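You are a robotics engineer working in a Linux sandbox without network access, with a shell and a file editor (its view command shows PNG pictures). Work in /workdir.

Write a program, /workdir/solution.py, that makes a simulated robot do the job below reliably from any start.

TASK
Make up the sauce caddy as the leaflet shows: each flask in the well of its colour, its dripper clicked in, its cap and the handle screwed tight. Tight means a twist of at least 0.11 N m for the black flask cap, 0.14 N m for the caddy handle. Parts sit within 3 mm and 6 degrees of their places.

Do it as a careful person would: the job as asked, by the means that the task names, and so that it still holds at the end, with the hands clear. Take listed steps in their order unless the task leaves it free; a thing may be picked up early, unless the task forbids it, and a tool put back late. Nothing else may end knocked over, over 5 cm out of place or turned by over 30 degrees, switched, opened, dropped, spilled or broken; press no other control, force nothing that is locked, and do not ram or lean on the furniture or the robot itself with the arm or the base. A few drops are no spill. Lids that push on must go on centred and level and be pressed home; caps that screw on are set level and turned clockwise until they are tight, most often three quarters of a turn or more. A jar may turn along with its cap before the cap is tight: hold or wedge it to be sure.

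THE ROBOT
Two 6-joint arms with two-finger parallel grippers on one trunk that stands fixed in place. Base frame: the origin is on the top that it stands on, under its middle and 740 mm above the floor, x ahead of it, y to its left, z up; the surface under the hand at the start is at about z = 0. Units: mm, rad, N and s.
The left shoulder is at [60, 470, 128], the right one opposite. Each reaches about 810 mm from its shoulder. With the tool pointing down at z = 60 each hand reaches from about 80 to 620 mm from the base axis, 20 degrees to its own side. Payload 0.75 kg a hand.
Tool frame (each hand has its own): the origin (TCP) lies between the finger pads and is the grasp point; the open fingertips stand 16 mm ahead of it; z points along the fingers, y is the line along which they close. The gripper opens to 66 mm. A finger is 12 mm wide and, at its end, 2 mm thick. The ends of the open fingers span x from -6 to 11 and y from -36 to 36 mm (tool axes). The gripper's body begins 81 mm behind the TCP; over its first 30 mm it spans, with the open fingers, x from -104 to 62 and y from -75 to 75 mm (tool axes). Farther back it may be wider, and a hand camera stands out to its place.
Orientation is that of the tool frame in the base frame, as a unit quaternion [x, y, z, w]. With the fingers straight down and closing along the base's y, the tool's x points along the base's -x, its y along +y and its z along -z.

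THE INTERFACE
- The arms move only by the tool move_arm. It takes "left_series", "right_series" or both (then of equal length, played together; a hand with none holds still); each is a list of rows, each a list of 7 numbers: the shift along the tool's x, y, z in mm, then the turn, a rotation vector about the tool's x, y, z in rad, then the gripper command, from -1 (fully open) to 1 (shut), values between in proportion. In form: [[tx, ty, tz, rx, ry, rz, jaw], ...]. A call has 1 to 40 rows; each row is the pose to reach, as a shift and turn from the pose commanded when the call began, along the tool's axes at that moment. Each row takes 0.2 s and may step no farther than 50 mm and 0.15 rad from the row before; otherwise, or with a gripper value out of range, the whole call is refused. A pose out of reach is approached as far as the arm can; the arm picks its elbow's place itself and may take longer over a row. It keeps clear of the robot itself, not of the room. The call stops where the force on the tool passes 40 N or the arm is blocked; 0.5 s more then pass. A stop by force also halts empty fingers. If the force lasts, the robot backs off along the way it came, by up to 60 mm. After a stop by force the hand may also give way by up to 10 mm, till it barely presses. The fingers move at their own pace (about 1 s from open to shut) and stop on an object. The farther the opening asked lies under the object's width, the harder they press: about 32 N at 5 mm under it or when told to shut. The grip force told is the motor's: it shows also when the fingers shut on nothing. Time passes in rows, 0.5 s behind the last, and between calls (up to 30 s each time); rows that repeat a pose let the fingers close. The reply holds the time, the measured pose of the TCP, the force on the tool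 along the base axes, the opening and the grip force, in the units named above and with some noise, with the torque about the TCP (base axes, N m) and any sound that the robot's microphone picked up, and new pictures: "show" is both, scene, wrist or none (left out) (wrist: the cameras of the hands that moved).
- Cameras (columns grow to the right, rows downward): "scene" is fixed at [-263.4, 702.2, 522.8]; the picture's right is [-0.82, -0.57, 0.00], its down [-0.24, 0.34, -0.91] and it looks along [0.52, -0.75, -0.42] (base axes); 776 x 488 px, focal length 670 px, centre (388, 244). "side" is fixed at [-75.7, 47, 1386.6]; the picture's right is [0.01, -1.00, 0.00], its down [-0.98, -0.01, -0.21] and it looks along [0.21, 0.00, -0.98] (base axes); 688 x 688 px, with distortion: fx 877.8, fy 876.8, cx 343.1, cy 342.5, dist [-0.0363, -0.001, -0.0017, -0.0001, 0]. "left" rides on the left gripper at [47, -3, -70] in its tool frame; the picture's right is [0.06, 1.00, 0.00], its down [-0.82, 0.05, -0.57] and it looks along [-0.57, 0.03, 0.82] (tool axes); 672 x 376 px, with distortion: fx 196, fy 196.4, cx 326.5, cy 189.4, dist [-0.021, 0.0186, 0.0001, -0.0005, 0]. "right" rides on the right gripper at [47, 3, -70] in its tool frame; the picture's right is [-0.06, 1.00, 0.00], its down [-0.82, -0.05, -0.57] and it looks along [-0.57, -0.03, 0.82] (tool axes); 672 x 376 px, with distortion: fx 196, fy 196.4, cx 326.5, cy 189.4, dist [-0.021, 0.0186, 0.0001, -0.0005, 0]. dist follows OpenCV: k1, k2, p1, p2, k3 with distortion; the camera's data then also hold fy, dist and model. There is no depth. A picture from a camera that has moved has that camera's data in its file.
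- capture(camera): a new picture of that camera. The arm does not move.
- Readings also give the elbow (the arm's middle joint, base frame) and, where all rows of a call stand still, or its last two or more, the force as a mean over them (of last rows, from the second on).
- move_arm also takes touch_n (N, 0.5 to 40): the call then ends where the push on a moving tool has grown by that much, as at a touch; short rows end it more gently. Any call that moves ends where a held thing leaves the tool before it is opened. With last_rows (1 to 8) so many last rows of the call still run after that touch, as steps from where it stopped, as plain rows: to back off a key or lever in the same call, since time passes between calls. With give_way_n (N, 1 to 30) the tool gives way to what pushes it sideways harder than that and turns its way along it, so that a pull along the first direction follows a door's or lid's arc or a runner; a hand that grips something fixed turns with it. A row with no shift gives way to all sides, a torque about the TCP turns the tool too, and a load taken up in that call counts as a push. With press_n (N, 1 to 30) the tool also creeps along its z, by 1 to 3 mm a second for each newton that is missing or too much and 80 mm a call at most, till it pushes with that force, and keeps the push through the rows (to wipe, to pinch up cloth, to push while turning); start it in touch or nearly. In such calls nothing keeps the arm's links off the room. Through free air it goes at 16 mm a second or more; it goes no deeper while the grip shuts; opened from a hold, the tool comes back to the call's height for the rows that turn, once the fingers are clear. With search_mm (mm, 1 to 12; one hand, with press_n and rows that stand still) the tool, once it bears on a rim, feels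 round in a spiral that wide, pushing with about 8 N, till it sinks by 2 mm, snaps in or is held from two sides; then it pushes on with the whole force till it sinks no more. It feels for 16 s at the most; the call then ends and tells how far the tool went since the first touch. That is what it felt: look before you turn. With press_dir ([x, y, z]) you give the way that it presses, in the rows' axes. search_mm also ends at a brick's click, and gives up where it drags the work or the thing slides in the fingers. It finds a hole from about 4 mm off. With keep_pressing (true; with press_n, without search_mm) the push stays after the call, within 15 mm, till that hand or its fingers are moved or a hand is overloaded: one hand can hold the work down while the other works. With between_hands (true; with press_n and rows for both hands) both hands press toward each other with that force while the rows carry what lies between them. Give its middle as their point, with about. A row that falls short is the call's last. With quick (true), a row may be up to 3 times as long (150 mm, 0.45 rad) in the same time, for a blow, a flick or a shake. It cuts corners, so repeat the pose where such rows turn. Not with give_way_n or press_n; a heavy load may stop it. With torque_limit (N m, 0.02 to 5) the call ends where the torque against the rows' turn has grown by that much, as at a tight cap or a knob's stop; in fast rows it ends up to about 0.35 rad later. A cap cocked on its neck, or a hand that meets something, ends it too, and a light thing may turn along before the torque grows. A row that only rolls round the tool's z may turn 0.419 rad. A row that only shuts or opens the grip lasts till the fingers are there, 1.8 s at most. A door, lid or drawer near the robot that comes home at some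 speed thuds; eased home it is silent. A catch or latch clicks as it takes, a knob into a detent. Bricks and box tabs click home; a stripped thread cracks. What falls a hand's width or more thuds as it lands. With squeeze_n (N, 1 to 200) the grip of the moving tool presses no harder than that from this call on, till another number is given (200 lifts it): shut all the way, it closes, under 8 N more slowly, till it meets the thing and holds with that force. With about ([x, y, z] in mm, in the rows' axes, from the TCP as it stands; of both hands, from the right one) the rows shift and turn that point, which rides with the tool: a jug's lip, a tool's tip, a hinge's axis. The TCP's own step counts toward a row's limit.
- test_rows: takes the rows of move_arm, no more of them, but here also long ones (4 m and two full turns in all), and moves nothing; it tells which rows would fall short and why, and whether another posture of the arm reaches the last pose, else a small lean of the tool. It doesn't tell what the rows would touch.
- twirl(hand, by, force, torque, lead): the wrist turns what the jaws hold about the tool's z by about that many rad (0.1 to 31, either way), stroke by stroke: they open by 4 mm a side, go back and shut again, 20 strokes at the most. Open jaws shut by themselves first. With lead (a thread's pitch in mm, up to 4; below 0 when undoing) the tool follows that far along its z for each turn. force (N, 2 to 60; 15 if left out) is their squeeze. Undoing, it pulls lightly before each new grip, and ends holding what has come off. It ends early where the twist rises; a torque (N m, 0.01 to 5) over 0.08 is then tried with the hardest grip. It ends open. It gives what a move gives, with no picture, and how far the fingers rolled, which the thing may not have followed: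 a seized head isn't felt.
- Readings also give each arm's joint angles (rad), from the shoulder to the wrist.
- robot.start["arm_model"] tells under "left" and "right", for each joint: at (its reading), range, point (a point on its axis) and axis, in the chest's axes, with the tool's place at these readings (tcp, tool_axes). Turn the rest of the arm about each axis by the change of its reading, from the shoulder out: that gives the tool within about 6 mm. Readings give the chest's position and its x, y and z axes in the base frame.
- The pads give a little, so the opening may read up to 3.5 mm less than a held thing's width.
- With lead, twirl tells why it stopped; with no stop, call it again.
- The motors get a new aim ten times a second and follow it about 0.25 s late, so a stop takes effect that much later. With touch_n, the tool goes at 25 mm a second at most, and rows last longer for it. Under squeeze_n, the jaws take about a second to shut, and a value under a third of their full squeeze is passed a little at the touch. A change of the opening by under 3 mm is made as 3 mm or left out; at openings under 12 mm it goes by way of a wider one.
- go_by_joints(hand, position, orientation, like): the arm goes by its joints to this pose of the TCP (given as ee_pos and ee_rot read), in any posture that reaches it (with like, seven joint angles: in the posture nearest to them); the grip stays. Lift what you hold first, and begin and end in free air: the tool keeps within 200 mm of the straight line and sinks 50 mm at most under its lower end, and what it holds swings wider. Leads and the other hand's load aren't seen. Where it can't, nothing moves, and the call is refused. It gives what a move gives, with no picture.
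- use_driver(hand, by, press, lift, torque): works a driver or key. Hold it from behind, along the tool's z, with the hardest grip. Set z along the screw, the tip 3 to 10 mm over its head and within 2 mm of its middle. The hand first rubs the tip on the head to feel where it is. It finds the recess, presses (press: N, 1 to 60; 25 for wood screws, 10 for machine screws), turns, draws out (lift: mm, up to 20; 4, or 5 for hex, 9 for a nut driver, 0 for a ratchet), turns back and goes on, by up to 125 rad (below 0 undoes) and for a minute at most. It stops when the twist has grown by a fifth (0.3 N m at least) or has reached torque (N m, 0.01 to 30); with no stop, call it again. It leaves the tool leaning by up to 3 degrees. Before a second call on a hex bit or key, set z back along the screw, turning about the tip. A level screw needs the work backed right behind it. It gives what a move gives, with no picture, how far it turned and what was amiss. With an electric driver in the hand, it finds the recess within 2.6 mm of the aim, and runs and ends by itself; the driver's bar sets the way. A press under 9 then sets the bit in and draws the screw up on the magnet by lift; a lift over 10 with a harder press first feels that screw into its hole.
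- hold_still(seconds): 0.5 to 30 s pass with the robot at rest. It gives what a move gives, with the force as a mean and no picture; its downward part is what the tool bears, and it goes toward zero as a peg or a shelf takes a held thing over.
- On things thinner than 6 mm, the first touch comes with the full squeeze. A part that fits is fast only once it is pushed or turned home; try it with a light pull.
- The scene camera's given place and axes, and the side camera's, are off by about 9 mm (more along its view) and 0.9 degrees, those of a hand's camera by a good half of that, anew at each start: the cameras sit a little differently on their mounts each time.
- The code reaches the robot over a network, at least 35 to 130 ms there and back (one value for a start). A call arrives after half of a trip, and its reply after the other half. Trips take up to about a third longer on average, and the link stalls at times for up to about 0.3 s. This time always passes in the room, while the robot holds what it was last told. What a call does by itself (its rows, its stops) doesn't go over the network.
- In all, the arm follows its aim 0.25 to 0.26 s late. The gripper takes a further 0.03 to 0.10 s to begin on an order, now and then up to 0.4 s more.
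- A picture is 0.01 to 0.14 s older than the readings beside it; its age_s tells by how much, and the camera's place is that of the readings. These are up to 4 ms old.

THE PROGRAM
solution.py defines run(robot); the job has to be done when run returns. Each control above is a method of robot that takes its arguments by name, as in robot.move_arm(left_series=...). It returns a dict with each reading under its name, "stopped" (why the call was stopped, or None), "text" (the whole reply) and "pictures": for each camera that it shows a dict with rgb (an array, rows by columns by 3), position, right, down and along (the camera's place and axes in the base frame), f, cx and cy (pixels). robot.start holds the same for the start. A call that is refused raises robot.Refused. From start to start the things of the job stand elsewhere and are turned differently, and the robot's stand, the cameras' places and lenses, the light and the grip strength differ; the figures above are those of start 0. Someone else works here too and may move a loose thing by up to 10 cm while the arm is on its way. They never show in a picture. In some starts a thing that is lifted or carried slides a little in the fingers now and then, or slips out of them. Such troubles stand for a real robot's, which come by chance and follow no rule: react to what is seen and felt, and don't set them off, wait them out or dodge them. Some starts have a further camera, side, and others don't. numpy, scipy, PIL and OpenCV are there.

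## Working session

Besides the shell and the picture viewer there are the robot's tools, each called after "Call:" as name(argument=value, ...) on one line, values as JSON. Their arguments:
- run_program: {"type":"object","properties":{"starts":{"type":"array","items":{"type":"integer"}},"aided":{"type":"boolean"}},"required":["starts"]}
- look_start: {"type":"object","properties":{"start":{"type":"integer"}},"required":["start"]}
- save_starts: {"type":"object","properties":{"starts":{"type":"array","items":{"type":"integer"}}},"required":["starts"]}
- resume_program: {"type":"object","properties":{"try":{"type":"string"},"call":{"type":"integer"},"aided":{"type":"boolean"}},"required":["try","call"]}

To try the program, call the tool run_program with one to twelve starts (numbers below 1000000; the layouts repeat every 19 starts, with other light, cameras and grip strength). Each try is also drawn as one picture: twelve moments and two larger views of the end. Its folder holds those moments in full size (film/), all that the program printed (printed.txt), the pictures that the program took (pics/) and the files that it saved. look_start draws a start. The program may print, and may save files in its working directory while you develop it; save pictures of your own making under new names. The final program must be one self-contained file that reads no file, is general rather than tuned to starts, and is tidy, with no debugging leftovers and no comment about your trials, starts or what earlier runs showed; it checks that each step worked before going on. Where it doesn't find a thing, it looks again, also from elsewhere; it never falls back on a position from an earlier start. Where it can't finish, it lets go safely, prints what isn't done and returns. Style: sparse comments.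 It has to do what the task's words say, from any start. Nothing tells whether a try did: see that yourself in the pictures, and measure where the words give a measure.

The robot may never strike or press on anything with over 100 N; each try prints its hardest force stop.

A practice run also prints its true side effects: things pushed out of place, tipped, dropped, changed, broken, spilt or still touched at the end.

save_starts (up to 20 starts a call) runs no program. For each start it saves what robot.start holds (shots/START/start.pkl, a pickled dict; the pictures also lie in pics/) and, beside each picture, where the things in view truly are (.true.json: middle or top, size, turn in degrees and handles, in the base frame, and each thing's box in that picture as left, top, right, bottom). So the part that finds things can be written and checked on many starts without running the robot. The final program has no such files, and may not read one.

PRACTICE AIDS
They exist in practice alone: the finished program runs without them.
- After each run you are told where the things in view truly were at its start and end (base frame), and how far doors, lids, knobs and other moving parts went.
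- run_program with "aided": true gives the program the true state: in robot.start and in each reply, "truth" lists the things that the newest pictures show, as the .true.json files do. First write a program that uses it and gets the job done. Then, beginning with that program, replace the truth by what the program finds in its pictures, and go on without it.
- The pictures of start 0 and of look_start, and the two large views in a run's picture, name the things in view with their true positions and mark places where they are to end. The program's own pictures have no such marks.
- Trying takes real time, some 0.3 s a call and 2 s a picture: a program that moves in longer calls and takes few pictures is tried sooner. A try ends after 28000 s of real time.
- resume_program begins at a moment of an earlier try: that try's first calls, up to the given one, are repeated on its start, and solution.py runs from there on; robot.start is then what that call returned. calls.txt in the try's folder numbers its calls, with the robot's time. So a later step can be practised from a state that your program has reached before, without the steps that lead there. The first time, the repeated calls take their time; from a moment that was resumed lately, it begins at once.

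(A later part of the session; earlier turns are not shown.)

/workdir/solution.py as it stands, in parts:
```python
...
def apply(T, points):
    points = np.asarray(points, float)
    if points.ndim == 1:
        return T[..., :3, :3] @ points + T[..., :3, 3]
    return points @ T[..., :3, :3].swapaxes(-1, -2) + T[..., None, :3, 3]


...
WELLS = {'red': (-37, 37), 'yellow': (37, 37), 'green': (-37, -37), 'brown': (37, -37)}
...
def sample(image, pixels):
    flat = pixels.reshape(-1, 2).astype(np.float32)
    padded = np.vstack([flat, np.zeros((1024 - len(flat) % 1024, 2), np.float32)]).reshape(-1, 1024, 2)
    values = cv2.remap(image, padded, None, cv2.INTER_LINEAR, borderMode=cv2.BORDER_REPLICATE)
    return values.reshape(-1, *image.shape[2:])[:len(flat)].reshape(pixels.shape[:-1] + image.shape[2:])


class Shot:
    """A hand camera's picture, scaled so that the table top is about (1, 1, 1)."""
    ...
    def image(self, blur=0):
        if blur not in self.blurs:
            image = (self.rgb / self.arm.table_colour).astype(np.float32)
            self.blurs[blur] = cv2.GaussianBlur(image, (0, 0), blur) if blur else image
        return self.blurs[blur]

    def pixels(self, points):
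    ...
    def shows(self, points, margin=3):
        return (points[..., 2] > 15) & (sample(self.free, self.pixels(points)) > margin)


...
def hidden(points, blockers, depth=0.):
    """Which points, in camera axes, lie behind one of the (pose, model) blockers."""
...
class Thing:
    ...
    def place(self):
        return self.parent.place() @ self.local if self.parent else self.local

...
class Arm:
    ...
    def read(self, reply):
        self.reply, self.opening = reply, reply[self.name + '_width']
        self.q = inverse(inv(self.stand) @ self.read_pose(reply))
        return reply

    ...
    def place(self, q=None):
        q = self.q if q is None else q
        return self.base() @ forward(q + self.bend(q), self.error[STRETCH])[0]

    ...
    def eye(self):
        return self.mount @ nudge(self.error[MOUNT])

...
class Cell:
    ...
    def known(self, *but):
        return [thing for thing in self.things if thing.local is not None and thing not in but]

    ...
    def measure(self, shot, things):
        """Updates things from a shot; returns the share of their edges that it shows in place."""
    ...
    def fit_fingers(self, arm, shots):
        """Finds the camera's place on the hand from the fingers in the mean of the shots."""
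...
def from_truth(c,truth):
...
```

Call:
run_program(starts=[21,22,23,24,25,26,27,28,29,31,32,35], aided=true)

```text
start 21: the program ran to its end; ended at 56 s after 30 calls; force stops 0; side effects: none; picture: runs/022_start21/film.png
truly, at the start (base frame, mm): sauce caddy middle [293.0, 90.0, 20.0], turned 84.0 degrees; red sauce flask middle [450.0, 59.0, 62.0], turned -130.0 degrees; yellow sauce flask middle [134.0, 20.0, 62.0], turned -148.0 degrees; green sauce flask middle [313.0, 259.0, 62.0], turned -19.0 degrees; brown sauce flask middle [104.0, 260.0, 62.0], turned -121.0 degrees; white dripper middle [309.0, -86.0, 34.0], turned -96.0 degrees; black flask cap middle [472.0, -140.0, 16.0], turned 77.0 degrees; white dripper middle [304.0, -128.0, 34.0], turned -96.0 degrees; black flask cap middle [359.0, -333.0, 16.0], turned 66.0 degrees; white dripper middle [300.0, -169.0, 34.0], turned -96.0 degrees; black flask cap middle [217.0, -148.0, 16.0], turned -147.0 degrees; white dripper middle [295.0, -211.0, 34.0], turned -96.0 degrees; black flask cap middle [122.0, -245.0, 16.0], turned -73.0 degrees; caddy handle middle [272.0, -64.0, 10.0], turned -58.0 degrees; dripper holder middle [300.0, -169.0, 15.0], turned -96.0 degrees; leaflet middle [616.0, -48.0, 133.0], turned -86.0 degrees
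truly, at the end (base frame, mm): sauce caddy middle [293.0, 90.0, 20.0], turned 84.0 degrees; red sauce flask middle [450.0, 59.0, 62.0], turned -130.0 degrees; yellow sauce flask middle [134.0, 20.0, 62.0], turned -148.0 degrees; green sauce flask middle [313.0, 259.0, 62.0], turned -19.0 degrees; brown sauce flask middle [104.0, 260.0, 62.0], turned -121.0 degrees; white dripper middle [309.0, -86.0, 34.0], turned -96.0 degrees; black flask cap middle [472.0, -140.0, 16.0], turned 77.0 degrees; white dripper middle [304.0, -128.0, 34.0], turned -96.0 degrees; black flask cap middle [359.0, -333.0, 16.0], turned 66.0 degrees; white dripper middle [300.0, -169.0, 34.0], turned -96.0 degrees; black flask cap middle [217.0, -148.0, 16.0], turned -147.0 degrees; white dripper middle [295.0, -211.0, 34.0], turned -96.0 degrees; black flask cap middle [122.0, -245.0, 16.0], turned -73.0 degrees; caddy handle middle [272.0, -64.0, 10.0], turned -58.0 degrees; dripper holder middle [300.0, -169.0, 15.0], turned -96.0 degrees

start 22: the program ran to its end; ended at 57 s after 30 calls; force stops 0; side effects: none; picture: runs/022_start22/film.png
truly, at the start (base frame, mm): sauce caddy middle [211.0, 47.0, 20.0], turned 177.0 degrees; red sauce flask middle [347.0, -44.0, 62.0], turned -36.0 degrees; yellow sauce flask middle [410.0, 226.0, 62.0], turned -18.0 degrees; green sauce flask middle [202.0, 262.0, 62.0], turned -6.0 degrees; brown sauce flask middle [287.0, 303.0, 62.0], turned 14.0 degrees; white dripper middle [364.0, -123.0, 34.0], turned -106.0 degrees; black flask cap middle [88.0, -299.0, 16.0], turned -131.0 degrees; white dripper middle [352.0, -163.0, 34.0], turned -106.0 degrees; black flask cap middle [246.0, -323.0, 16.0], turned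 -174.0 degrees; white dripper middle [341.0, -204.0, 34.0], turned -106.0 degrees; black flask cap middle [57.0, -139.0, 16.0], turned 6.0 degrees; white dripper middle [330.0, -244.0, 34.0], turned -106.0 degrees; black flask cap middle [120.0, -232.0, 16.0], turned 108.0 degrees; caddy handle middle [364.0, -291.0, 10.0], turned -53.0 degrees; dripper holder middle [341.0, -204.0, 15.0], turned -106.0 degrees; leaflet middle [601.0, 89.0, 133.0], turned -97.0 degrees
truly, at the end (base frame, mm): sauce caddy middle [211.0, 47.0, 20.0], turned 177.0 degrees; red sauce flask middle [347.0, -44.0, 62.0], turned -36.0 degrees; yellow sauce flask middle [410.0, 226.0, 62.0], turned -18.0 degrees; green sauce flask middle [202.0, 262.0, 62.0], turned -6.0 degrees; brown sauce flask middle [287.0, 303.0, 62.0], turned 14.0 degrees; white dripper middle [364.0, -123.0, 34.0], turned -106.0 degrees; black flask cap middle [88.0, -299.0, 16.0], turned -131.0 degrees; white dripper middle [352.0, -163.0, 34.0], turned -106.0 degrees; black flask cap middle [246.0, -323.0, 16.0], turned -174.0 degrees; white dripper middle [341.0, -204.0, 34.0], turned -106.0 degrees; black flask cap middle [57.0, -139.0, 16.0], turned 6.0 degrees; white dripper middle [330.0, -244.0, 34.0], turned -106.0 degrees; black flask cap middle [120.0, -232.0, 16.0], turned 108.0 degrees; caddy handle middle [364.0, -291.0, 10.0], turned -53.0 degrees; dripper holder middle [341.0, -204.0, 15.0], turned -106.0 degrees

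start 23: the program ran to its end; ended at 55 s after 30 calls; force stops 0; side effects: none; picture: runs/022_start23/film.png
truly, at the start (base frame, mm): sauce caddy middle [292.0, 14.0, 20.0], turned -85.0 degrees; red sauce flask middle [149.0, 93.0, 62.0], turned 70.0 degrees; yellow sauce flask middle [314.0, 299.0, 62.0], turned 70.0 degrees; green sauce flask middle [304.0, 205.0, 62.0], turned 20.0 degrees; brown sauce flask middle [101.0, 273.0, 62.0], turned -109.0 degrees; white dripper middle [286.0, -112.0, 34.0], turned -86.0 degrees; black flask cap middle [146.0, -97.0, 16.0], turned -178.0 degrees; white dripper middle [289.0, -154.0, 34.0], turned -86.0 degrees; black flask cap middle [136.0, -343.0, 16.0], turned -32.0 degrees; white dripper middle [292.0, -196.0, 34.0], turned -86.0 degrees; black flask cap middle [450.0, -382.0, 16.0], turned -43.0 degrees; white dripper middle [295.0, -238.0, 34.0], turned -86.0 degrees; black flask cap middle [64.0, -267.0, 16.0], turned 110.0 degrees; caddy handle middle [379.0, -238.0, 10.0], turned 179.0 degrees; leaflet middle [500.0, 109.0, 133.0], turned -86.0 degrees; dripper holder middle [292.0, -196.0, 15.0], turned -86.0 degrees
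truly, at the end (base frame, mm): sauce caddy middle [292.0, 14.0, 20.0], turned -85.0 degrees; red sauce flask middle [149.0, 93.0, 62.0], turned 70.0 degrees; yellow sauce flask middle [314.0, 299.0, 62.0], turned 70.0 degrees; green sauce flask middle [304.0, 205.0, 62.0], turned 20.0 degrees; brown sauce flask middle [101.0, 273.0, 62.0], turned -109.0 degrees; white dripper middle [286.0, -112.0, 34.0], turned -86.0 degrees; black flask cap middle [146.0, -97.0, 16.0], turned -178.0 degrees; white dripper middle [289.0, -154.0, 34.0], turned -86.0 degrees; black flask cap middle [136.0, -343.0, 16.0], turned -32.0 degrees; white dripper middle [292.0, -196.0, 34.0], turned -86.0 degrees; black flask cap middle [450.0, -382.0, 16.0], turned -43.0 degrees; white dripper middle [295.0, -238.0, 34.0], turned -86.0 degrees; black flask cap middle [64.0, -267.0, 16.0], turned 110.0 degrees; caddy handle middle [379.0, -238.0, 10.0], turned 179.0 degrees; dripper holder middle [292.0, -196.0, 15.0], turned -86.0 degrees

start 24: the program ran to its end; ended at 56 s after 30 calls; force stops 0; side effects: none; picture: runs/022_start24/film.png
truly, at the start (base frame, mm): sauce caddy middle [327.0, -84.0, 20.0], turned 169.0 degrees; red sauce flask middle [110.0, -55.0, 62.0], turned -175.0 degrees; yellow sauce flask middle [359.0, 178.0, 62.0], turned 87.0 degrees; green sauce flask middle [216.0, 61.0, 62.0], turned -119.0 degrees; brown sauce flask middle [84.0, 64.0, 62.0], turned 32.0 degrees; white dripper middle [274.0, -218.0, 34.0], turned -66.0 degrees; black flask cap middle [177.0, -110.0, 16.0], turned 166.0 degrees; white dripper middle [291.0, -256.0, 34.0], turned -66.0 degrees; black flask cap middle [189.0, -185.0, 16.0], turned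 -12.0 degrees; white dripper middle [307.0, -295.0, 34.0], turned -66.0 degrees; black flask cap middle [163.0, -277.0, 16.0], turned 15.0 degrees; white dripper middle [324.0, -333.0, 34.0], turned -66.0 degrees; black flask cap middle [447.0, -331.0, 16.0], turned 33.0 degrees; caddy handle middle [261.0, -459.0, 10.0], turned 35.0 degrees; dripper holder middle [307.0, -295.0, 15.0], turned -66.0 degrees
truly, at the end (base frame, mm): sauce caddy middle [327.0, -84.0, 20.0], turned 169.0 degrees; red sauce flask middle [110.0, -55.0, 62.0], turned -175.0 degrees; yellow sauce flask middle [359.0, 178.0, 62.0], turned 87.0 degrees; green sauce flask middle [216.0, 61.0, 62.0], turned -119.0 degrees; brown sauce flask middle [84.0, 64.0, 62.0], turned 32.0 degrees; white dripper middle [274.0, -218.0, 34.0], turned -66.0 degrees; black flask cap middle [177.0, -110.0, 16.0], turned 166.0 degrees; white dripper middle [291.0, -256.0, 34.0], turned -66.0 degrees; black flask cap middle [189.0, -185.0, 16.0], turned -12.0 degrees; white dripper middle [307.0, -295.0, 34.0], turned -66.0 degrees; black flask cap middle [163.0, -277.0, 16.0], turned 15.0 degrees; white dripper middle [324.0, -333.0, 34.0], turned -66.0 degrees; black flask cap middle [447.0, -331.0, 16.0], turned 33.0 degrees; caddy handle middle [261.0, -459.0, 10.0], turned 35.0 degrees; dripper holder middle [307.0, -295.0, 15.0], turned -66.0 degrees

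start 25: the program ran to its end; ended at 57 s after 30 calls; force stops 0; side effects: none; picture: runs/022_start25/film.png
truly, at the start (base frame, mm): sauce caddy middle [419.0, 85.0, 20.0], turned 100.0 degrees; red sauce flask middle [462.0, 229.0, 62.0], turned 170.0 degrees; yellow sauce flask middle [457.0, 336.0, 62.0], turned -69.0 degrees; green sauce flask middle [216.0, 49.0, 62.0], turned 60.0 degrees; brown sauce flask middle [350.0, 348.0, 62.0], turned 158.0 degrees; white dripper middle [431.0, -47.0, 34.0], turned -89.0 degrees; black flask cap middle [359.0, -225.0, 16.0], turned -173.0 degrees; white dripper middle [432.0, -89.0, 34.0], turned -89.0 degrees; black flask cap middle [197.0, -333.0, 16.0], turned 119.0 degrees; white dripper middle [433.0, -131.0, 34.0], turned -89.0 degrees; black flask cap middle [275.0, -192.0, 16.0], turned 47.0 degrees; white dripper middle [434.0, -173.0, 34.0], turned -89.0 degrees; black flask cap middle [202.0, -200.0, 16.0], turned -39.0 degrees; caddy handle middle [273.0, -287.0, 10.0], turned -76.0 degrees; dripper holder middle [433.0, -131.0, 15.0], turned -89.0 degrees; leaflet middle [656.0, 77.0, 133.0], turned -91.0 degrees
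truly, at the end (base frame, mm): sauce caddy middle [419.0, 85.0, 20.0], turned 100.0 degrees; red sauce flask middle [462.0, 229.0, 62.0], turned 170.0 degrees; yellow sauce flask middle [457.0, 336.0, 62.0], turned -69.0 degrees; green sauce flask middle [216.0, 49.0, 62.0], turned 60.0 degrees; brown sauce flask middle [350.0, 348.0, 62.0], turned 158.0 degrees; white dripper middle [431.0, -47.0, 34.0], turned -89.0 degrees; black flask cap middle [359.0, -225.0, 16.0], turned -173.0 degrees; white dripper middle [432.0, -89.0, 34.0], turned -89.0 degrees; black flask cap middle [197.0, -333.0, 16.0], turned 119.0 degrees; white dripper middle [433.0, -131.0, 34.0], turned -89.0 degrees; black flask cap middle [275.0, -192.0, 16.0], turned 47.0 degrees; white dripper middle [434.0, -173.0, 34.0], turned -89.0 degrees; black flask cap middle [202.0, -200.0, 16.0], turned -39.0 degrees; caddy handle middle [273.0, -287.0, 10.0], turned -76.0 degrees

start 26: the program ran to its end; ended at 58 s after 30 calls; force stops 0; side effects: none; picture: runs/022_start26/film.png
truly, at the start (base frame, mm): sauce caddy middle [320.0, 71.0, 20.0], turned -91.0 degrees; red sauce flask middle [313.0, 268.0, 62.0], turned -41.0 degrees; yellow sauce flask middle [399.0, 327.0, 62.0], turned -160.0 degrees; green sauce flask middle [298.0, 367.0, 62.0], turned -44.0 degrees; brown sauce flask middle [439.0, -5.0, 62.0], turned -84.0 degrees; white dripper middle [362.0, -61.0, 34.0], turned -92.0 degrees; black flask cap middle [457.0, 81.0, 16.0], turned 83.0 degrees; white dripper middle [361.0, -103.0, 34.0], turned -92.0 degrees; black flask cap middle [107.0, -175.0, 16.0], turned 83.0 degrees; white dripper middle [360.0, -145.0, 34.0], turned -92.0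 degrees; black flask cap middle [430.0, -343.0, 16.0], turned -96.0 degrees; white dripper middle [359.0, -187.0, 34.0], turned -92.0 degrees; black flask cap middle [470.0, -237.0, 16.0], turned 85.0 degrees; caddy handle middle [207.0, -379.0, 10.0], turned -126.0 degrees; dripper holder middle [360.0, -145.0, 15.0], turned -92.0 degrees; leaflet middle [619.0, 17.0, 133.0], turned -97.0 degrees
truly, at the end (base frame, mm): sauce caddy middle [320.0, 71.0, 20.0], turned -91.0 degrees; red sauce flask middle [313.0, 268.0, 62.0], turned -41.0 degrees; yellow sauce flask middle [399.0, 327.0, 62.0], turned -160.0 degrees; green sauce flask middle [298.0, 367.0, 62.0], turned -44.0 degrees; brown sauce flask middle [439.0, -5.0, 62.0], turned -84.0 degrees; white dripper middle [362.0, -61.0, 34.0], turned -92.0 degrees; black flask cap middle [457.0, 81.0, 16.0], turned 83.0 degrees; white dripper middle [361.0, -103.0, 34.0], turned -92.0 degrees; black flask cap middle [107.0, -175.0, 16.0], turned 83.0 degrees; white dripper middle [360.0, -145.0, 34.0], turned -92.0 degrees; black flask cap middle [430.0, -343.0, 16.0], turned -96.0 degrees; white dripper middle [359.0, -187.0, 34.0], turned -92.0 degrees; black flask cap middle [470.0, -237.0, 16.0], turned 85.0 degrees; caddy handle middle [207.0, -379.0, 10.0], turned -126.0 degrees; dripper holder middle [360.0, -145.0, 15.0], turned -92.0 degrees

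start 27: the program ran to its end; ended at 57 s after 30 calls; force stops 0; side effects: none; picture: runs/022_start27/film.png
truly, at the start (base frame, mm): sauce caddy middle [314.0, -30.0, 20.0], turned -10.0 degrees; red sauce flask middle [233.0, 200.0, 62.0], turned 143.0 degrees; yellow sauce flask middle [283.0, 313.0, 62.0], turned -144.0 degrees; green sauce flask middle [252.0, 97.0, 62.0], turned 74.0 degrees; brown sauce flask middle [77.0, 139.0, 62.0], turned -108.0 degrees; white dripper middle [270.0, -171.0, 34.0], turned -90.0 degrees; black flask cap middle [189.0, -342.0, 16.0], turned -147.0 degrees; white dripper middle [270.0, -213.0, 34.0], turned -90.0 degrees; black flask cap middle [382.0, -246.0, 16.0], turned 13.0 degrees; white dripper middle [270.0, -255.0, 34.0], turned -90.0 degrees; black flask cap middle [187.0, -203.0, 16.0], turned 155.0 degrees; white dripper middle [270.0, -297.0, 34.0], turned -90.0 degrees; black flask cap middle [223.0, -417.0, 16.0], turned -155.0 degrees; caddy handle middle [13.0, -150.0, 10.0], turned -116.0 degrees; dripper holder middle [270.0, -255.0, 15.0], turned -90.0 degrees
truly, at the end (base frame, mm): sauce caddy middle [314.0, -30.0, 20.0], turned -10.0 degrees; red sauce flask middle [233.0, 200.0, 62.0], turned 143.0 degrees; yellow sauce flask middle [283.0, 313.0, 62.0], turned -144.0 degrees; green sauce flask middle [252.0, 97.0, 62.0], turned 74.0 degrees; brown sauce flask middle [77.0, 139.0, 62.0], turned -108.0 degrees; white dripper middle [270.0, -171.0, 34.0], turned -90.0 degrees; black flask cap middle [189.0, -342.0, 16.0], turned -147.0 degrees; white dripper middle [270.0, -213.0, 34.0], turned -90.0 degrees; black flask cap middle [382.0, -246.0, 16.0],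 turned 13.0 degrees; white dripper middle [270.0, -255.0, 34.0], turned -90.0 degrees; black flask cap middle [187.0, -203.0, 16.0], turned 155.0 degrees; white dripper middle [270.0, -297.0, 34.0], turned -90.0 degrees; black flask cap middle [223.0, -417.0, 16.0], turned -155.0 degrees; caddy handle middle [13.0, -150.0, 10.0], turned -116.0 degrees; dripper holder middle [270.0, -255.0, 15.0], turned -90.0 degrees

start 28: the program ran to its end; ended at 56 s after 30 calls; force stops 0; side effects: none; picture: runs/022_start28/film.png
truly, at the start (base frame, mm): sauce caddy middle [413.0, 64.0, 20.0], turned -111.0 degrees; red sauce flask middle [452.0, 288.0, 62.0], turned 180.0 degrees; yellow sauce flask middle [344.0, 231.0, 62.0], turned 144.0 degrees; green sauce flask middle [227.0, 147.0, 62.0], turned 101.0 degrees; brown sauce flask middle [257.0, 376.0, 62.0], turned -64.0 degrees; white dripper middle [370.0, -71.0, 34.0], turned -90.0 degrees; black flask cap middle [219.0, -273.0, 16.0], turned 37.0 degrees; white dripper middle [370.0, -113.0, 34.0], turned -90.0 degrees; black flask cap middle [507.0, -109.0, 16.0], turned 3.0 degrees; white dripper middle [370.0, -155.0, 34.0], turned -90.0 degrees; black flask cap middle [495.0, -292.0, 16.0], turned -17.0 degrees; white dripper middle [370.0, -197.0, 34.0], turned -90.0 degrees; black flask cap middle [501.0, -224.0, 16.0], turned -140.0 degrees; caddy handle middle [238.0, -331.0, 10.0], turned -73.0 degrees; dripper holder middle [370.0, -155.0, 15.0], turned -90.0 degrees; leaflet middle [666.0, 162.0, 133.0], turned -86.0 degrees
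truly, at the end (base frame, mm): sauce caddy middle [413.0, 64.0, 20.0], turned -111.0 degrees; red sauce flask middle [452.0, 288.0, 62.0], turned 180.0 degrees; yellow sauce flask middle [344.0, 231.0, 62.0], turned 144.0 degrees; green sauce flask middle [227.0, 147.0, 62.0], turned 101.0 degrees; brown sauce flask middle [257.0, 376.0, 62.0], turned -64.0 degrees; white dripper middle [370.0, -71.0, 34.0], turned -90.0 degrees; black flask cap middle [219.0, -273.0, 16.0], turned 37.0 degrees; white dripper middle [370.0, -113.0, 34.0], turned -90.0 degrees; black flask cap middle [507.0, -109.0, 16.0], turned 3.0 degrees; white dripper middle [370.0, -155.0, 34.0], turned -90.0 degrees; black flask cap middle [495.0, -292.0, 16.0], turned -17.0 degrees; white dripper middle [370.0, -197.0, 34.0], turned -90.0 degrees; black flask cap middle [501.0, -224.0, 16.0], turned -140.0 degrees; caddy handle middle [238.0, -331.0, 10.0], turned -73.0 degrees; dripper holder middle [370.0, -155.0, 15.0], turned -90.0 degrees

start 29: the program ran to its end; ended at 58 s after 30 calls; force stops 0; side effects: none; picture: runs/022_start29/film.png
truly, at the start (base frame, mm): sauce caddy middle [313.0, -7.0, 20.0], turned 165.0 degrees; red sauce flask middle [205.0, 203.0, 62.0], turned 3.0 degrees; yellow sauce flask middle [310.0, 158.0, 62.0], turned -148.0 degrees; green sauce flask middle [-1.0, 170.0, 62.0], turned -41.0 degrees; brown sauce flask middle [120.0, 182.0, 62.0], turned 93.0 degrees; white dripper middle [212.0, -181.0, 34.0], turned -97.0 degrees; black flask cap middle [357.0, -181.0, 16.0], turned -112.0 degrees; white dripper middle [206.0, -222.0, 34.0], turned -97.0 degrees; black flask cap middle [97.0, -332.0, 16.0], turned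 -10.0 degrees; white dripper middle [201.0, -264.0, 34.0], turned -97.0 degrees; black flask cap middle [179.0, -64.0, 16.0], turned 88.0 degrees; white dripper middle [196.0, -306.0, 34.0], turned -97.0 degrees; black flask cap middle [92.0, -116.0, 16.0], turned -30.0 degrees; caddy handle middle [244.0, -290.0, 10.0], turned -29.0 degrees; leaflet middle [549.0, -119.0, 133.0], turned -91.0 degrees; dripper holder middle [201.0, -264.0, 15.0], turned -97.0 degrees
truly, at the end (base frame, mm): sauce caddy middle [313.0, -7.0, 20.0], turned 165.0 degrees; red sauce flask middle [205.0, 203.0, 62.0], turned 3.0 degrees; yellow sauce flask middle [310.0, 158.0, 62.0], turned -148.0 degrees; green sauce flask middle [-1.0, 170.0, 62.0], turned -41.0 degrees; brown sauce flask middle [120.0, 182.0, 62.0], turned 93.0 degrees; white dripper middle [212.0, -181.0, 34.0], turned -97.0 degrees; black flask cap middle [357.0, -181.0, 16.0], turned -112.0 degrees; white dripper middle [206.0, -222.0, 34.0], turned -97.0 degrees; black flask cap middle [97.0, -332.0, 16.0], turned -10.0 degrees; white dripper middle [201.0, -264.0, 34.0], turned -97.0 degrees; black flask cap middle [179.0, -64.0, 16.0], turned 88.0 degrees; white dripper middle [196.0, -306.0, 34.0], turned -97.0 degrees; black flask cap middle [92.0, -116.0, 16.0], turned -30.0 degrees; caddy handle middle [244.0, -290.0, 10.0], turned -29.0 degrees; dripper holder middle [201.0, -264.0, 15.0], turned -97.0 degrees

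start 31: the program ran to its end; ended at 58 s after 30 calls; force stops 0; side effects: none; picture: runs/022_start31/film.png
truly, at the start (base frame, mm): sauce caddy middle [309.0, 67.0, 20.0], turned -91.0 degrees; red sauce flask middle [332.0, 231.0, 62.0], turned -22.0 degrees; yellow sauce flask middle [248.0, 183.0, 62.0], turned 6.0 degrees; green sauce flask middle [141.0, 296.0, 62.0], turned -23.0 degrees; brown sauce flask middle [394.0, 325.0, 62.0], turned 133.0 degrees; white dripper middle [370.0, -71.0, 34.0], turned -90.0 degrees; black flask cap middle [174.0, -164.0, 16.0], turned 28.0 degrees; white dripper middle [370.0, -113.0, 34.0], turned -90.0 degrees; black flask cap middle [89.0, -218.0, 16.0], turned -107.0 degrees; white dripper middle [370.0, -155.0, 34.0], turned -90.0 degrees; black flask cap middle [255.0, -233.0, 16.0], turned 17.0 degrees; white dripper middle [370.0, -197.0, 34.0], turned -90.0 degrees; black flask cap middle [353.0, -295.0, 16.0], turned -9.0 degrees; caddy handle middle [463.0, 19.0, 10.0], turned -38.0 degrees; dripper holder middle [370.0, -155.0, 15.0], turned -90.0 degrees; leaflet middle [641.0, -16.0, 133.0], turned -90.0 degrees
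truly, at the end (base frame, mm): sauce caddy middle [309.0, 67.0, 20.0], turned -91.0 degrees; red sauce flask middle [332.0, 231.0, 62.0], turned -22.0 degrees; yellow sauce flask middle [248.0, 183.0, 62.0], turned 6.0 degrees; green sauce flask middle [141.0, 296.0, 62.0], turned -23.0 degrees; brown sauce flask middle [394.0, 325.0, 62.0], turned 133.0 degrees; white dripper middle [370.0, -71.0, 34.0], turned -90.0 degrees; black flask cap middle [174.0, -164.0, 16.0], turned 28.0 degrees; white dripper middle [370.0, -113.0, 34.0], turned -90.0 degrees; black flask cap middle [89.0, -218.0, 16.0], turned -107.0 degrees; white dripper middle [370.0, -155.0, 34.0], turned -90.0 degrees; black flask cap middle [255.0, -233.0, 16.0], turned 17.0 degrees; white dripper middle [370.0, -197.0, 34.0], turned -90.0 degrees; black flask cap middle [353.0, -295.0, 16.0], turned -9.0 degrees; caddy handle middle [463.0, 19.0, 10.0], turned -38.0 degrees; dripper holder middle [370.0, -155.0, 15.0], turned -90.0 degrees

start 32: the program ran to its end; ended at 56 s after 30 calls; force stops 0; side effects: none; picture: runs/022_start32/film.png
truly, at the start (base frame, mm): sauce caddy middle [323.0, -29.0, 20.0], turned -88.0 degrees; red sauce flask middle [445.0, 17.0, 62.0], turned 112.0 degrees; yellow sauce flask middle [298.0, 108.0, 62.0], turned 9.0 degrees; green sauce flask middle [280.0, 274.0, 62.0], turned -94.0 degrees; brown sauce flask middle [445.0, -117.0, 62.0], turned -144.0 degrees; white dripper middle [351.0, -149.0, 34.0], turned -88.0 degrees; black flask cap middle [164.0, -244.0, 16.0], turned -38.0 degrees; white dripper middle [353.0, -191.0, 34.0], turned -88.0 degrees; black flask cap middle [235.0, -377.0, 16.0], turned -67.0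 degrees; white dripper middle [354.0, -233.0, 34.0], turned -88.0 degrees; black flask cap middle [187.0, -183.0, 16.0], turned -180.0 degrees; white dripper middle [356.0, -275.0, 34.0], turned -88.0 degrees; black flask cap middle [229.0, -273.0, 16.0], turned -66.0 degrees; caddy handle middle [425.0, -412.0, 10.0], turned -116.0 degrees; dripper holder middle [354.0, -233.0, 15.0], turned -88.0 degrees; leaflet middle [641.0, 37.0, 133.0], turned -98.0 degrees
truly, at the end (base frame, mm): sauce caddy middle [323.0, -29.0, 20.0], turned -88.0 degrees; red sauce flask middle [445.0, 17.0, 62.0], turned 112.0 degrees; yellow sauce flask middle [298.0, 108.0, 62.0], turned 9.0 degrees; green sauce flask middle [280.0, 274.0, 62.0], turned -94.0 degrees; brown sauce flask middle [445.0, -117.0, 62.0], turned -144.0 degrees; white dripper middle [351.0, -149.0, 34.0], turned -88.0 degrees; black flask cap middle [164.0, -244.0, 16.0], turned -38.0 degrees; white dripper middle [353.0, -191.0, 34.0], turned -88.0 degrees; black flask cap middle [235.0, -377.0, 16.0], turned -67.0 degrees; white dripper middle [354.0, -233.0, 34.0], turned -88.0 degrees; black flask cap middle [187.0, -183.0, 16.0], turned -180.0 degrees; white dripper middle [356.0, -275.0, 34.0], turned -88.0 degrees; black flask cap middle [229.0, -273.0, 16.0], turned -66.0 degrees; caddy handle middle [425.0, -412.0, 10.0], turned -116.0 degrees; dripper holder middle [354.0, -233.0, 15.0], turned -88.0 degrees

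start 35: the program ran to its end; ended at 56 s after 30 calls; force stops 0; side effects: none; picture: runs/022_start35/film.png
truly, at the start (base frame, mm): sauce caddy middle [318.0, -45.0, 20.0], turned -92.0 degrees; red sauce flask middle [354.0, 125.0, 62.0], turned 80.0 degrees; yellow sauce flask middle [285.0, 142.0, 62.0], turned 25.0 degrees; green sauce flask middle [135.0, 250.0, 62.0], turned 131.0 degrees; brown sauce flask middle [450.0, 91.0, 62.0], turned -113.0 degrees; white dripper middle [401.0, -179.0, 34.0], turned -94.0 degrees; black flask cap middle [293.0, -214.0, 16.0], turned -115.0 degrees; white dripper middle [398.0, -221.0, 34.0], turned -94.0 degrees; black flask cap middle [117.0, -164.0, 16.0], turned 83.0 degrees; white dripper middle [395.0, -263.0, 34.0], turned -94.0 degrees; black flask cap middle [198.0, -268.0, 16.0], turned -131.0 degrees; white dripper middle [392.0, -304.0, 34.0], turned -94.0 degrees; black flask cap middle [207.0, -427.0, 16.0], turned -100.0 degrees; caddy handle middle [475.0, -33.0, 10.0], turned -13.0 degrees; dripper holder middle [395.0, -263.0, 15.0], turned -94.0 degrees; leaflet middle [654.0, 2.0, 133.0], turned -83.0 degrees
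truly, at the end (base frame, mm): sauce caddy middle [318.0, -45.0, 20.0], turned -92.0 degrees; red sauce flask middle [354.0, 125.0, 62.0], turned 80.0 degrees; yellow sauce flask middle [285.0, 142.0, 62.0], turned 25.0 degrees; green sauce flask middle [135.0, 250.0, 62.0], turned 131.0 degrees; brown sauce flask middle [450.0, 91.0, 62.0], turned -113.0 degrees; white dripper middle [401.0, -179.0, 34.0], turned -94.0 degrees; black flask cap middle [293.0, -214.0, 16.0], turned -115.0 degrees; white dripper middle [398.0, -221.0, 34.0], turned -94.0 degrees; black flask cap middle [117.0, -164.0, 16.0], turned 83.0 degrees; white dripper middle [395.0, -263.0, 34.0], turned -94.0 degrees; black flask cap middle [198.0, -268.0, 16.0], turned -131.0 degrees; white dripper middle [392.0, -304.0, 34.0], turned -94.0 degrees; black flask cap middle [207.0, -427.0, 16.0], turned -100.0 degrees; caddy handle middle [475.0, -33.0, 10.0], turned -13.0 degrees; dripper holder middle [395.0, -263.0, 15.0], turned -94.0 degrees
```

```bash
ls /workdir/runs | tail -13
```

```text
021_start0
022_start21
022_start22
022_start23
022_start24
022_start25
022_start26
022_start27
022_start28
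022_start29
022_start31
022_start32
022_start35
```

```bash
cd /workdir && cat > ds.py <<'E'
import glob,os
exec(open('/workdir/solution.py').read())
RUNS=sorted(glob.glob('/workdir/runs/022_start*'))+['/workdir/runs/020_start0']
def load(run,cls=None):
    L=pickle.load(open(run+'/log.pkl','rb'))
    class R: Refused=KeyError;start=L[0][2];log=L
    c=(cls or Finder)(R());shots={a:[] for a in c.arms};truth={}
    for n,k,o in L[:31]:
        for t in o.get('truth') or []: truth[(t['name'],)+tuple(t['centre'][:2])]=t
        if n=='move_arm':
            for a in c.arms: a.read(o)
        if n=='capture':
            a=c.arms[k['camera']=='right'];shots[a].append(Shot(a,o['pictures'][a.name]))
    return c,shots,list(truth.values())
E
python - <<'E'
exec(open('ds.py').read())
rows=[];stats={}
for run in RUNS:
    c,shots,truth=load(run);from_truth(c,truth)
    for a,ss in shots.items():
        a.table_colour=np.median(np.vstack([s.rgb[s.free>5][::50] for s in ss]),0);c.fit_fingers(a,ss)
        for s in ss: c.measure(s,[c.caddy]+list(c.flasks.values())+c.caps)
        pts={'caddy':(c.caddy,[(x,y,40) for x,y in((0,20),(20,0),(0,-37),(-37,0),(66,0),(-66,30),(66,-30))]+[(74,0,20),(-74,0,20),(0,74,20),(0,-74,20)]),'holder':(c.holder,[(x,0,30) for x in (-63,-21,21,63)]+[(x,y,15) for x in(-50,50) for y in(-17,17)]),
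             'cap':(c.caps[0],[(0,0,32),(0,0,16)]),'dripper':(c.drippers[1],[(0,0,3)]),'knob':(c.handle,[(0,0,160)])}
        pts.update({k:(f,[(0,0,25),(0,0,85)]) for k,f in c.flasks.items()})
        pts.update({'p'+k:(c.caddy,[(x,np.sign(y)*66.9,40)]) for k,(x,y) in WELLS.items()})
        for s in ss:
            view=inv(a.place(s.q)@a.eye())
            for k,(t,p) in pts.items():
                P=apply(view@t.place(),p);ok=s.shows(P,5)&~hidden(P,[(view@o.place(),o.model) for o in c.known(t)])&(norm(P,axis=1)<520)
                stats.setdefault(k,[]).extend(sample(s.image(.7),s.pixels(P[ok])).reshape(-1,3))
    print(run[-7:],[a.table_colour for a in c.arms],c.leaflet.local is not None and [t for t in truth if t['name']=='leaflet'][0]['centre'])
    a=c.arms[0];rows.append(np.hstack([shots[c.arms[0]][2].rgb[:260],shots[c.arms[1]][1].rgb[:260]]))
for k,v in stats.items():
    v=np.array(v);l=np.log(v+.03);f=np.c_[v.mean(1),l[:,0]-l[:,1],l[:,1]-l[:,2]]
    print(k,len(v),'bright',np.percentile(f[:,0],[5,25,50,75,95]),'r/g',np.percentile(f[:,1],[5,25,50,75,95]),'g/b',np.percentile(f[:,2],[5,25,50,75,95]))
cv2.imwrite('/tmp/a.png',np.vstack([rows[i] for i in (0,2,4,6,11)])[:,:,::-1])
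E
```

```text
start21 [array([179., 156., 123.]), array([148., 136., 109.])] [616.0, -48.0, 133.0]
start22 [array([150., 140., 113.]), array([160., 156., 131.])] [601.0, 89.0, 133.0]
start23 [array([158.5, 145. , 116. ]), array([177., 167., 137.])] [500.0, 109.0, 133.0]
start24 [array([165., 147., 118.]), array([172., 152., 120.])] [618.0, -63.0, 133.0]
start25 [array([157., 149., 126.]), array([162., 149., 120.])] [656.0, 77.0, 133.0]
start26 [array([204., 183., 139.]), array([185., 171., 138.])] [619.0, 17.0, 133.0]
start27 [array([164., 153., 121.]), array([202., 183., 146.])] [533.0, 19.0, 133.0]
start28 [array([178., 156., 124.]), array([171., 156., 133.])] [666.0, 162.0, 133.0]
start29 [array([163., 142., 113.]), array([154., 141., 114.])] [549.0, -119.0, 133.0]
start31 [array([184., 165., 134.]), array([148., 132., 113.])] [641.0, -16.0, 133.0]
start32 [array([172. , 138.5, 105. ]), array([158., 149., 125.])] [641.0, 37.0, 133.0]
start35 [array([167., 152., 118.]), array([167., 157., 127.])] [654.0, 2.0, 133.0]
_start0 [array([152., 141., 113.]), array([145., 136., 110.])] [598.0, 141.0, 133.0]
caddy 1278 bright [0.41 0.52 0.58 0.64 0.77] r/g [0.18 0.27 0.35 0.38 0.42] g/b [-0.05  0.05  0.14  0.19  0.26]
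holder 683 bright [0.66 0.79 0.89 0.97 1.1 ] r/g [0.06 0.11 0.13 0.15 0.18] g/b [0.03 0.16 0.21 0.24 0.27]
cap 143 bright [0.2  0.22 0.25 0.33 0.71] r/g [-0.07 -0.02  0.01  0.03  0.08] g/b [-0.2  -0.16 -0.14 -0.12 -0.08]
dripper 106 bright [1.05 1.19 1.31 1.42 1.58] r/g [-0.08 -0.06 -0.04 -0.02 -0.01] g/b [-0.17 -0.14 -0.12 -0.11 -0.09]
knob 56 bright [0.52 0.68 0.81 0.95 1.13] r/g [-0.01  0.01  0.05  0.08  0.21] g/b [-0.04  0.01  0.03  0.05  0.14]
red 162 bright [0.42 0.52 0.72 1.01 1.33] r/g [-0.02  0.11  0.37  0.66  1.  ] g/b [-0.15 -0.11 -0.07  0.03  0.15]
yellow 166 bright [0.66 0.74 0.88 1.04 1.27] r/g [-0.04  0.01  0.13  0.17  0.2 ] g/b [-0.08  0.09  0.47  0.95  1.43]
green 136 bright [0.43 0.49 0.72 0.99 1.25] r/g [-0.44 -0.34 -0.24 -0.16 -0.05] g/b [-0.09 -0.01  0.18  0.55  0.81]
brown 107 bright [0.33 0.41 0.67 0.98 1.24] r/g [-0.05 -0.02  0.12  0.27  0.42] g/b [-0.13 -0.1  -0.03  0.16  0.29]
pred 116 bright [0.58 0.63 0.7  0.78 0.89] r/g [0.39 0.6  0.8  0.98 1.12] g/b [-0.14 -0.09 -0.06 -0.03  0.02]
pyellow 107 bright [0.9  0.97 1.02 1.07 1.15] r/g [0.03 0.08 0.1  0.12 0.15] g/b [0.25 0.46 0.64 0.85 1.06]
pgreen 104 bright [0.56 0.62 0.68 0.76 0.87] r/g [-0.63 -0.56 -0.43 -0.32 -0.22] g/b [0.15 0.31 0.47 0.59 0.75]
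pbrown 106 bright [0.44 0.5  0.58 0.67 0.79] r/g [0.11 0.2  0.27 0.33 0.39] g/b [-0.08 -0.02  0.05  0.1   0.19]
```

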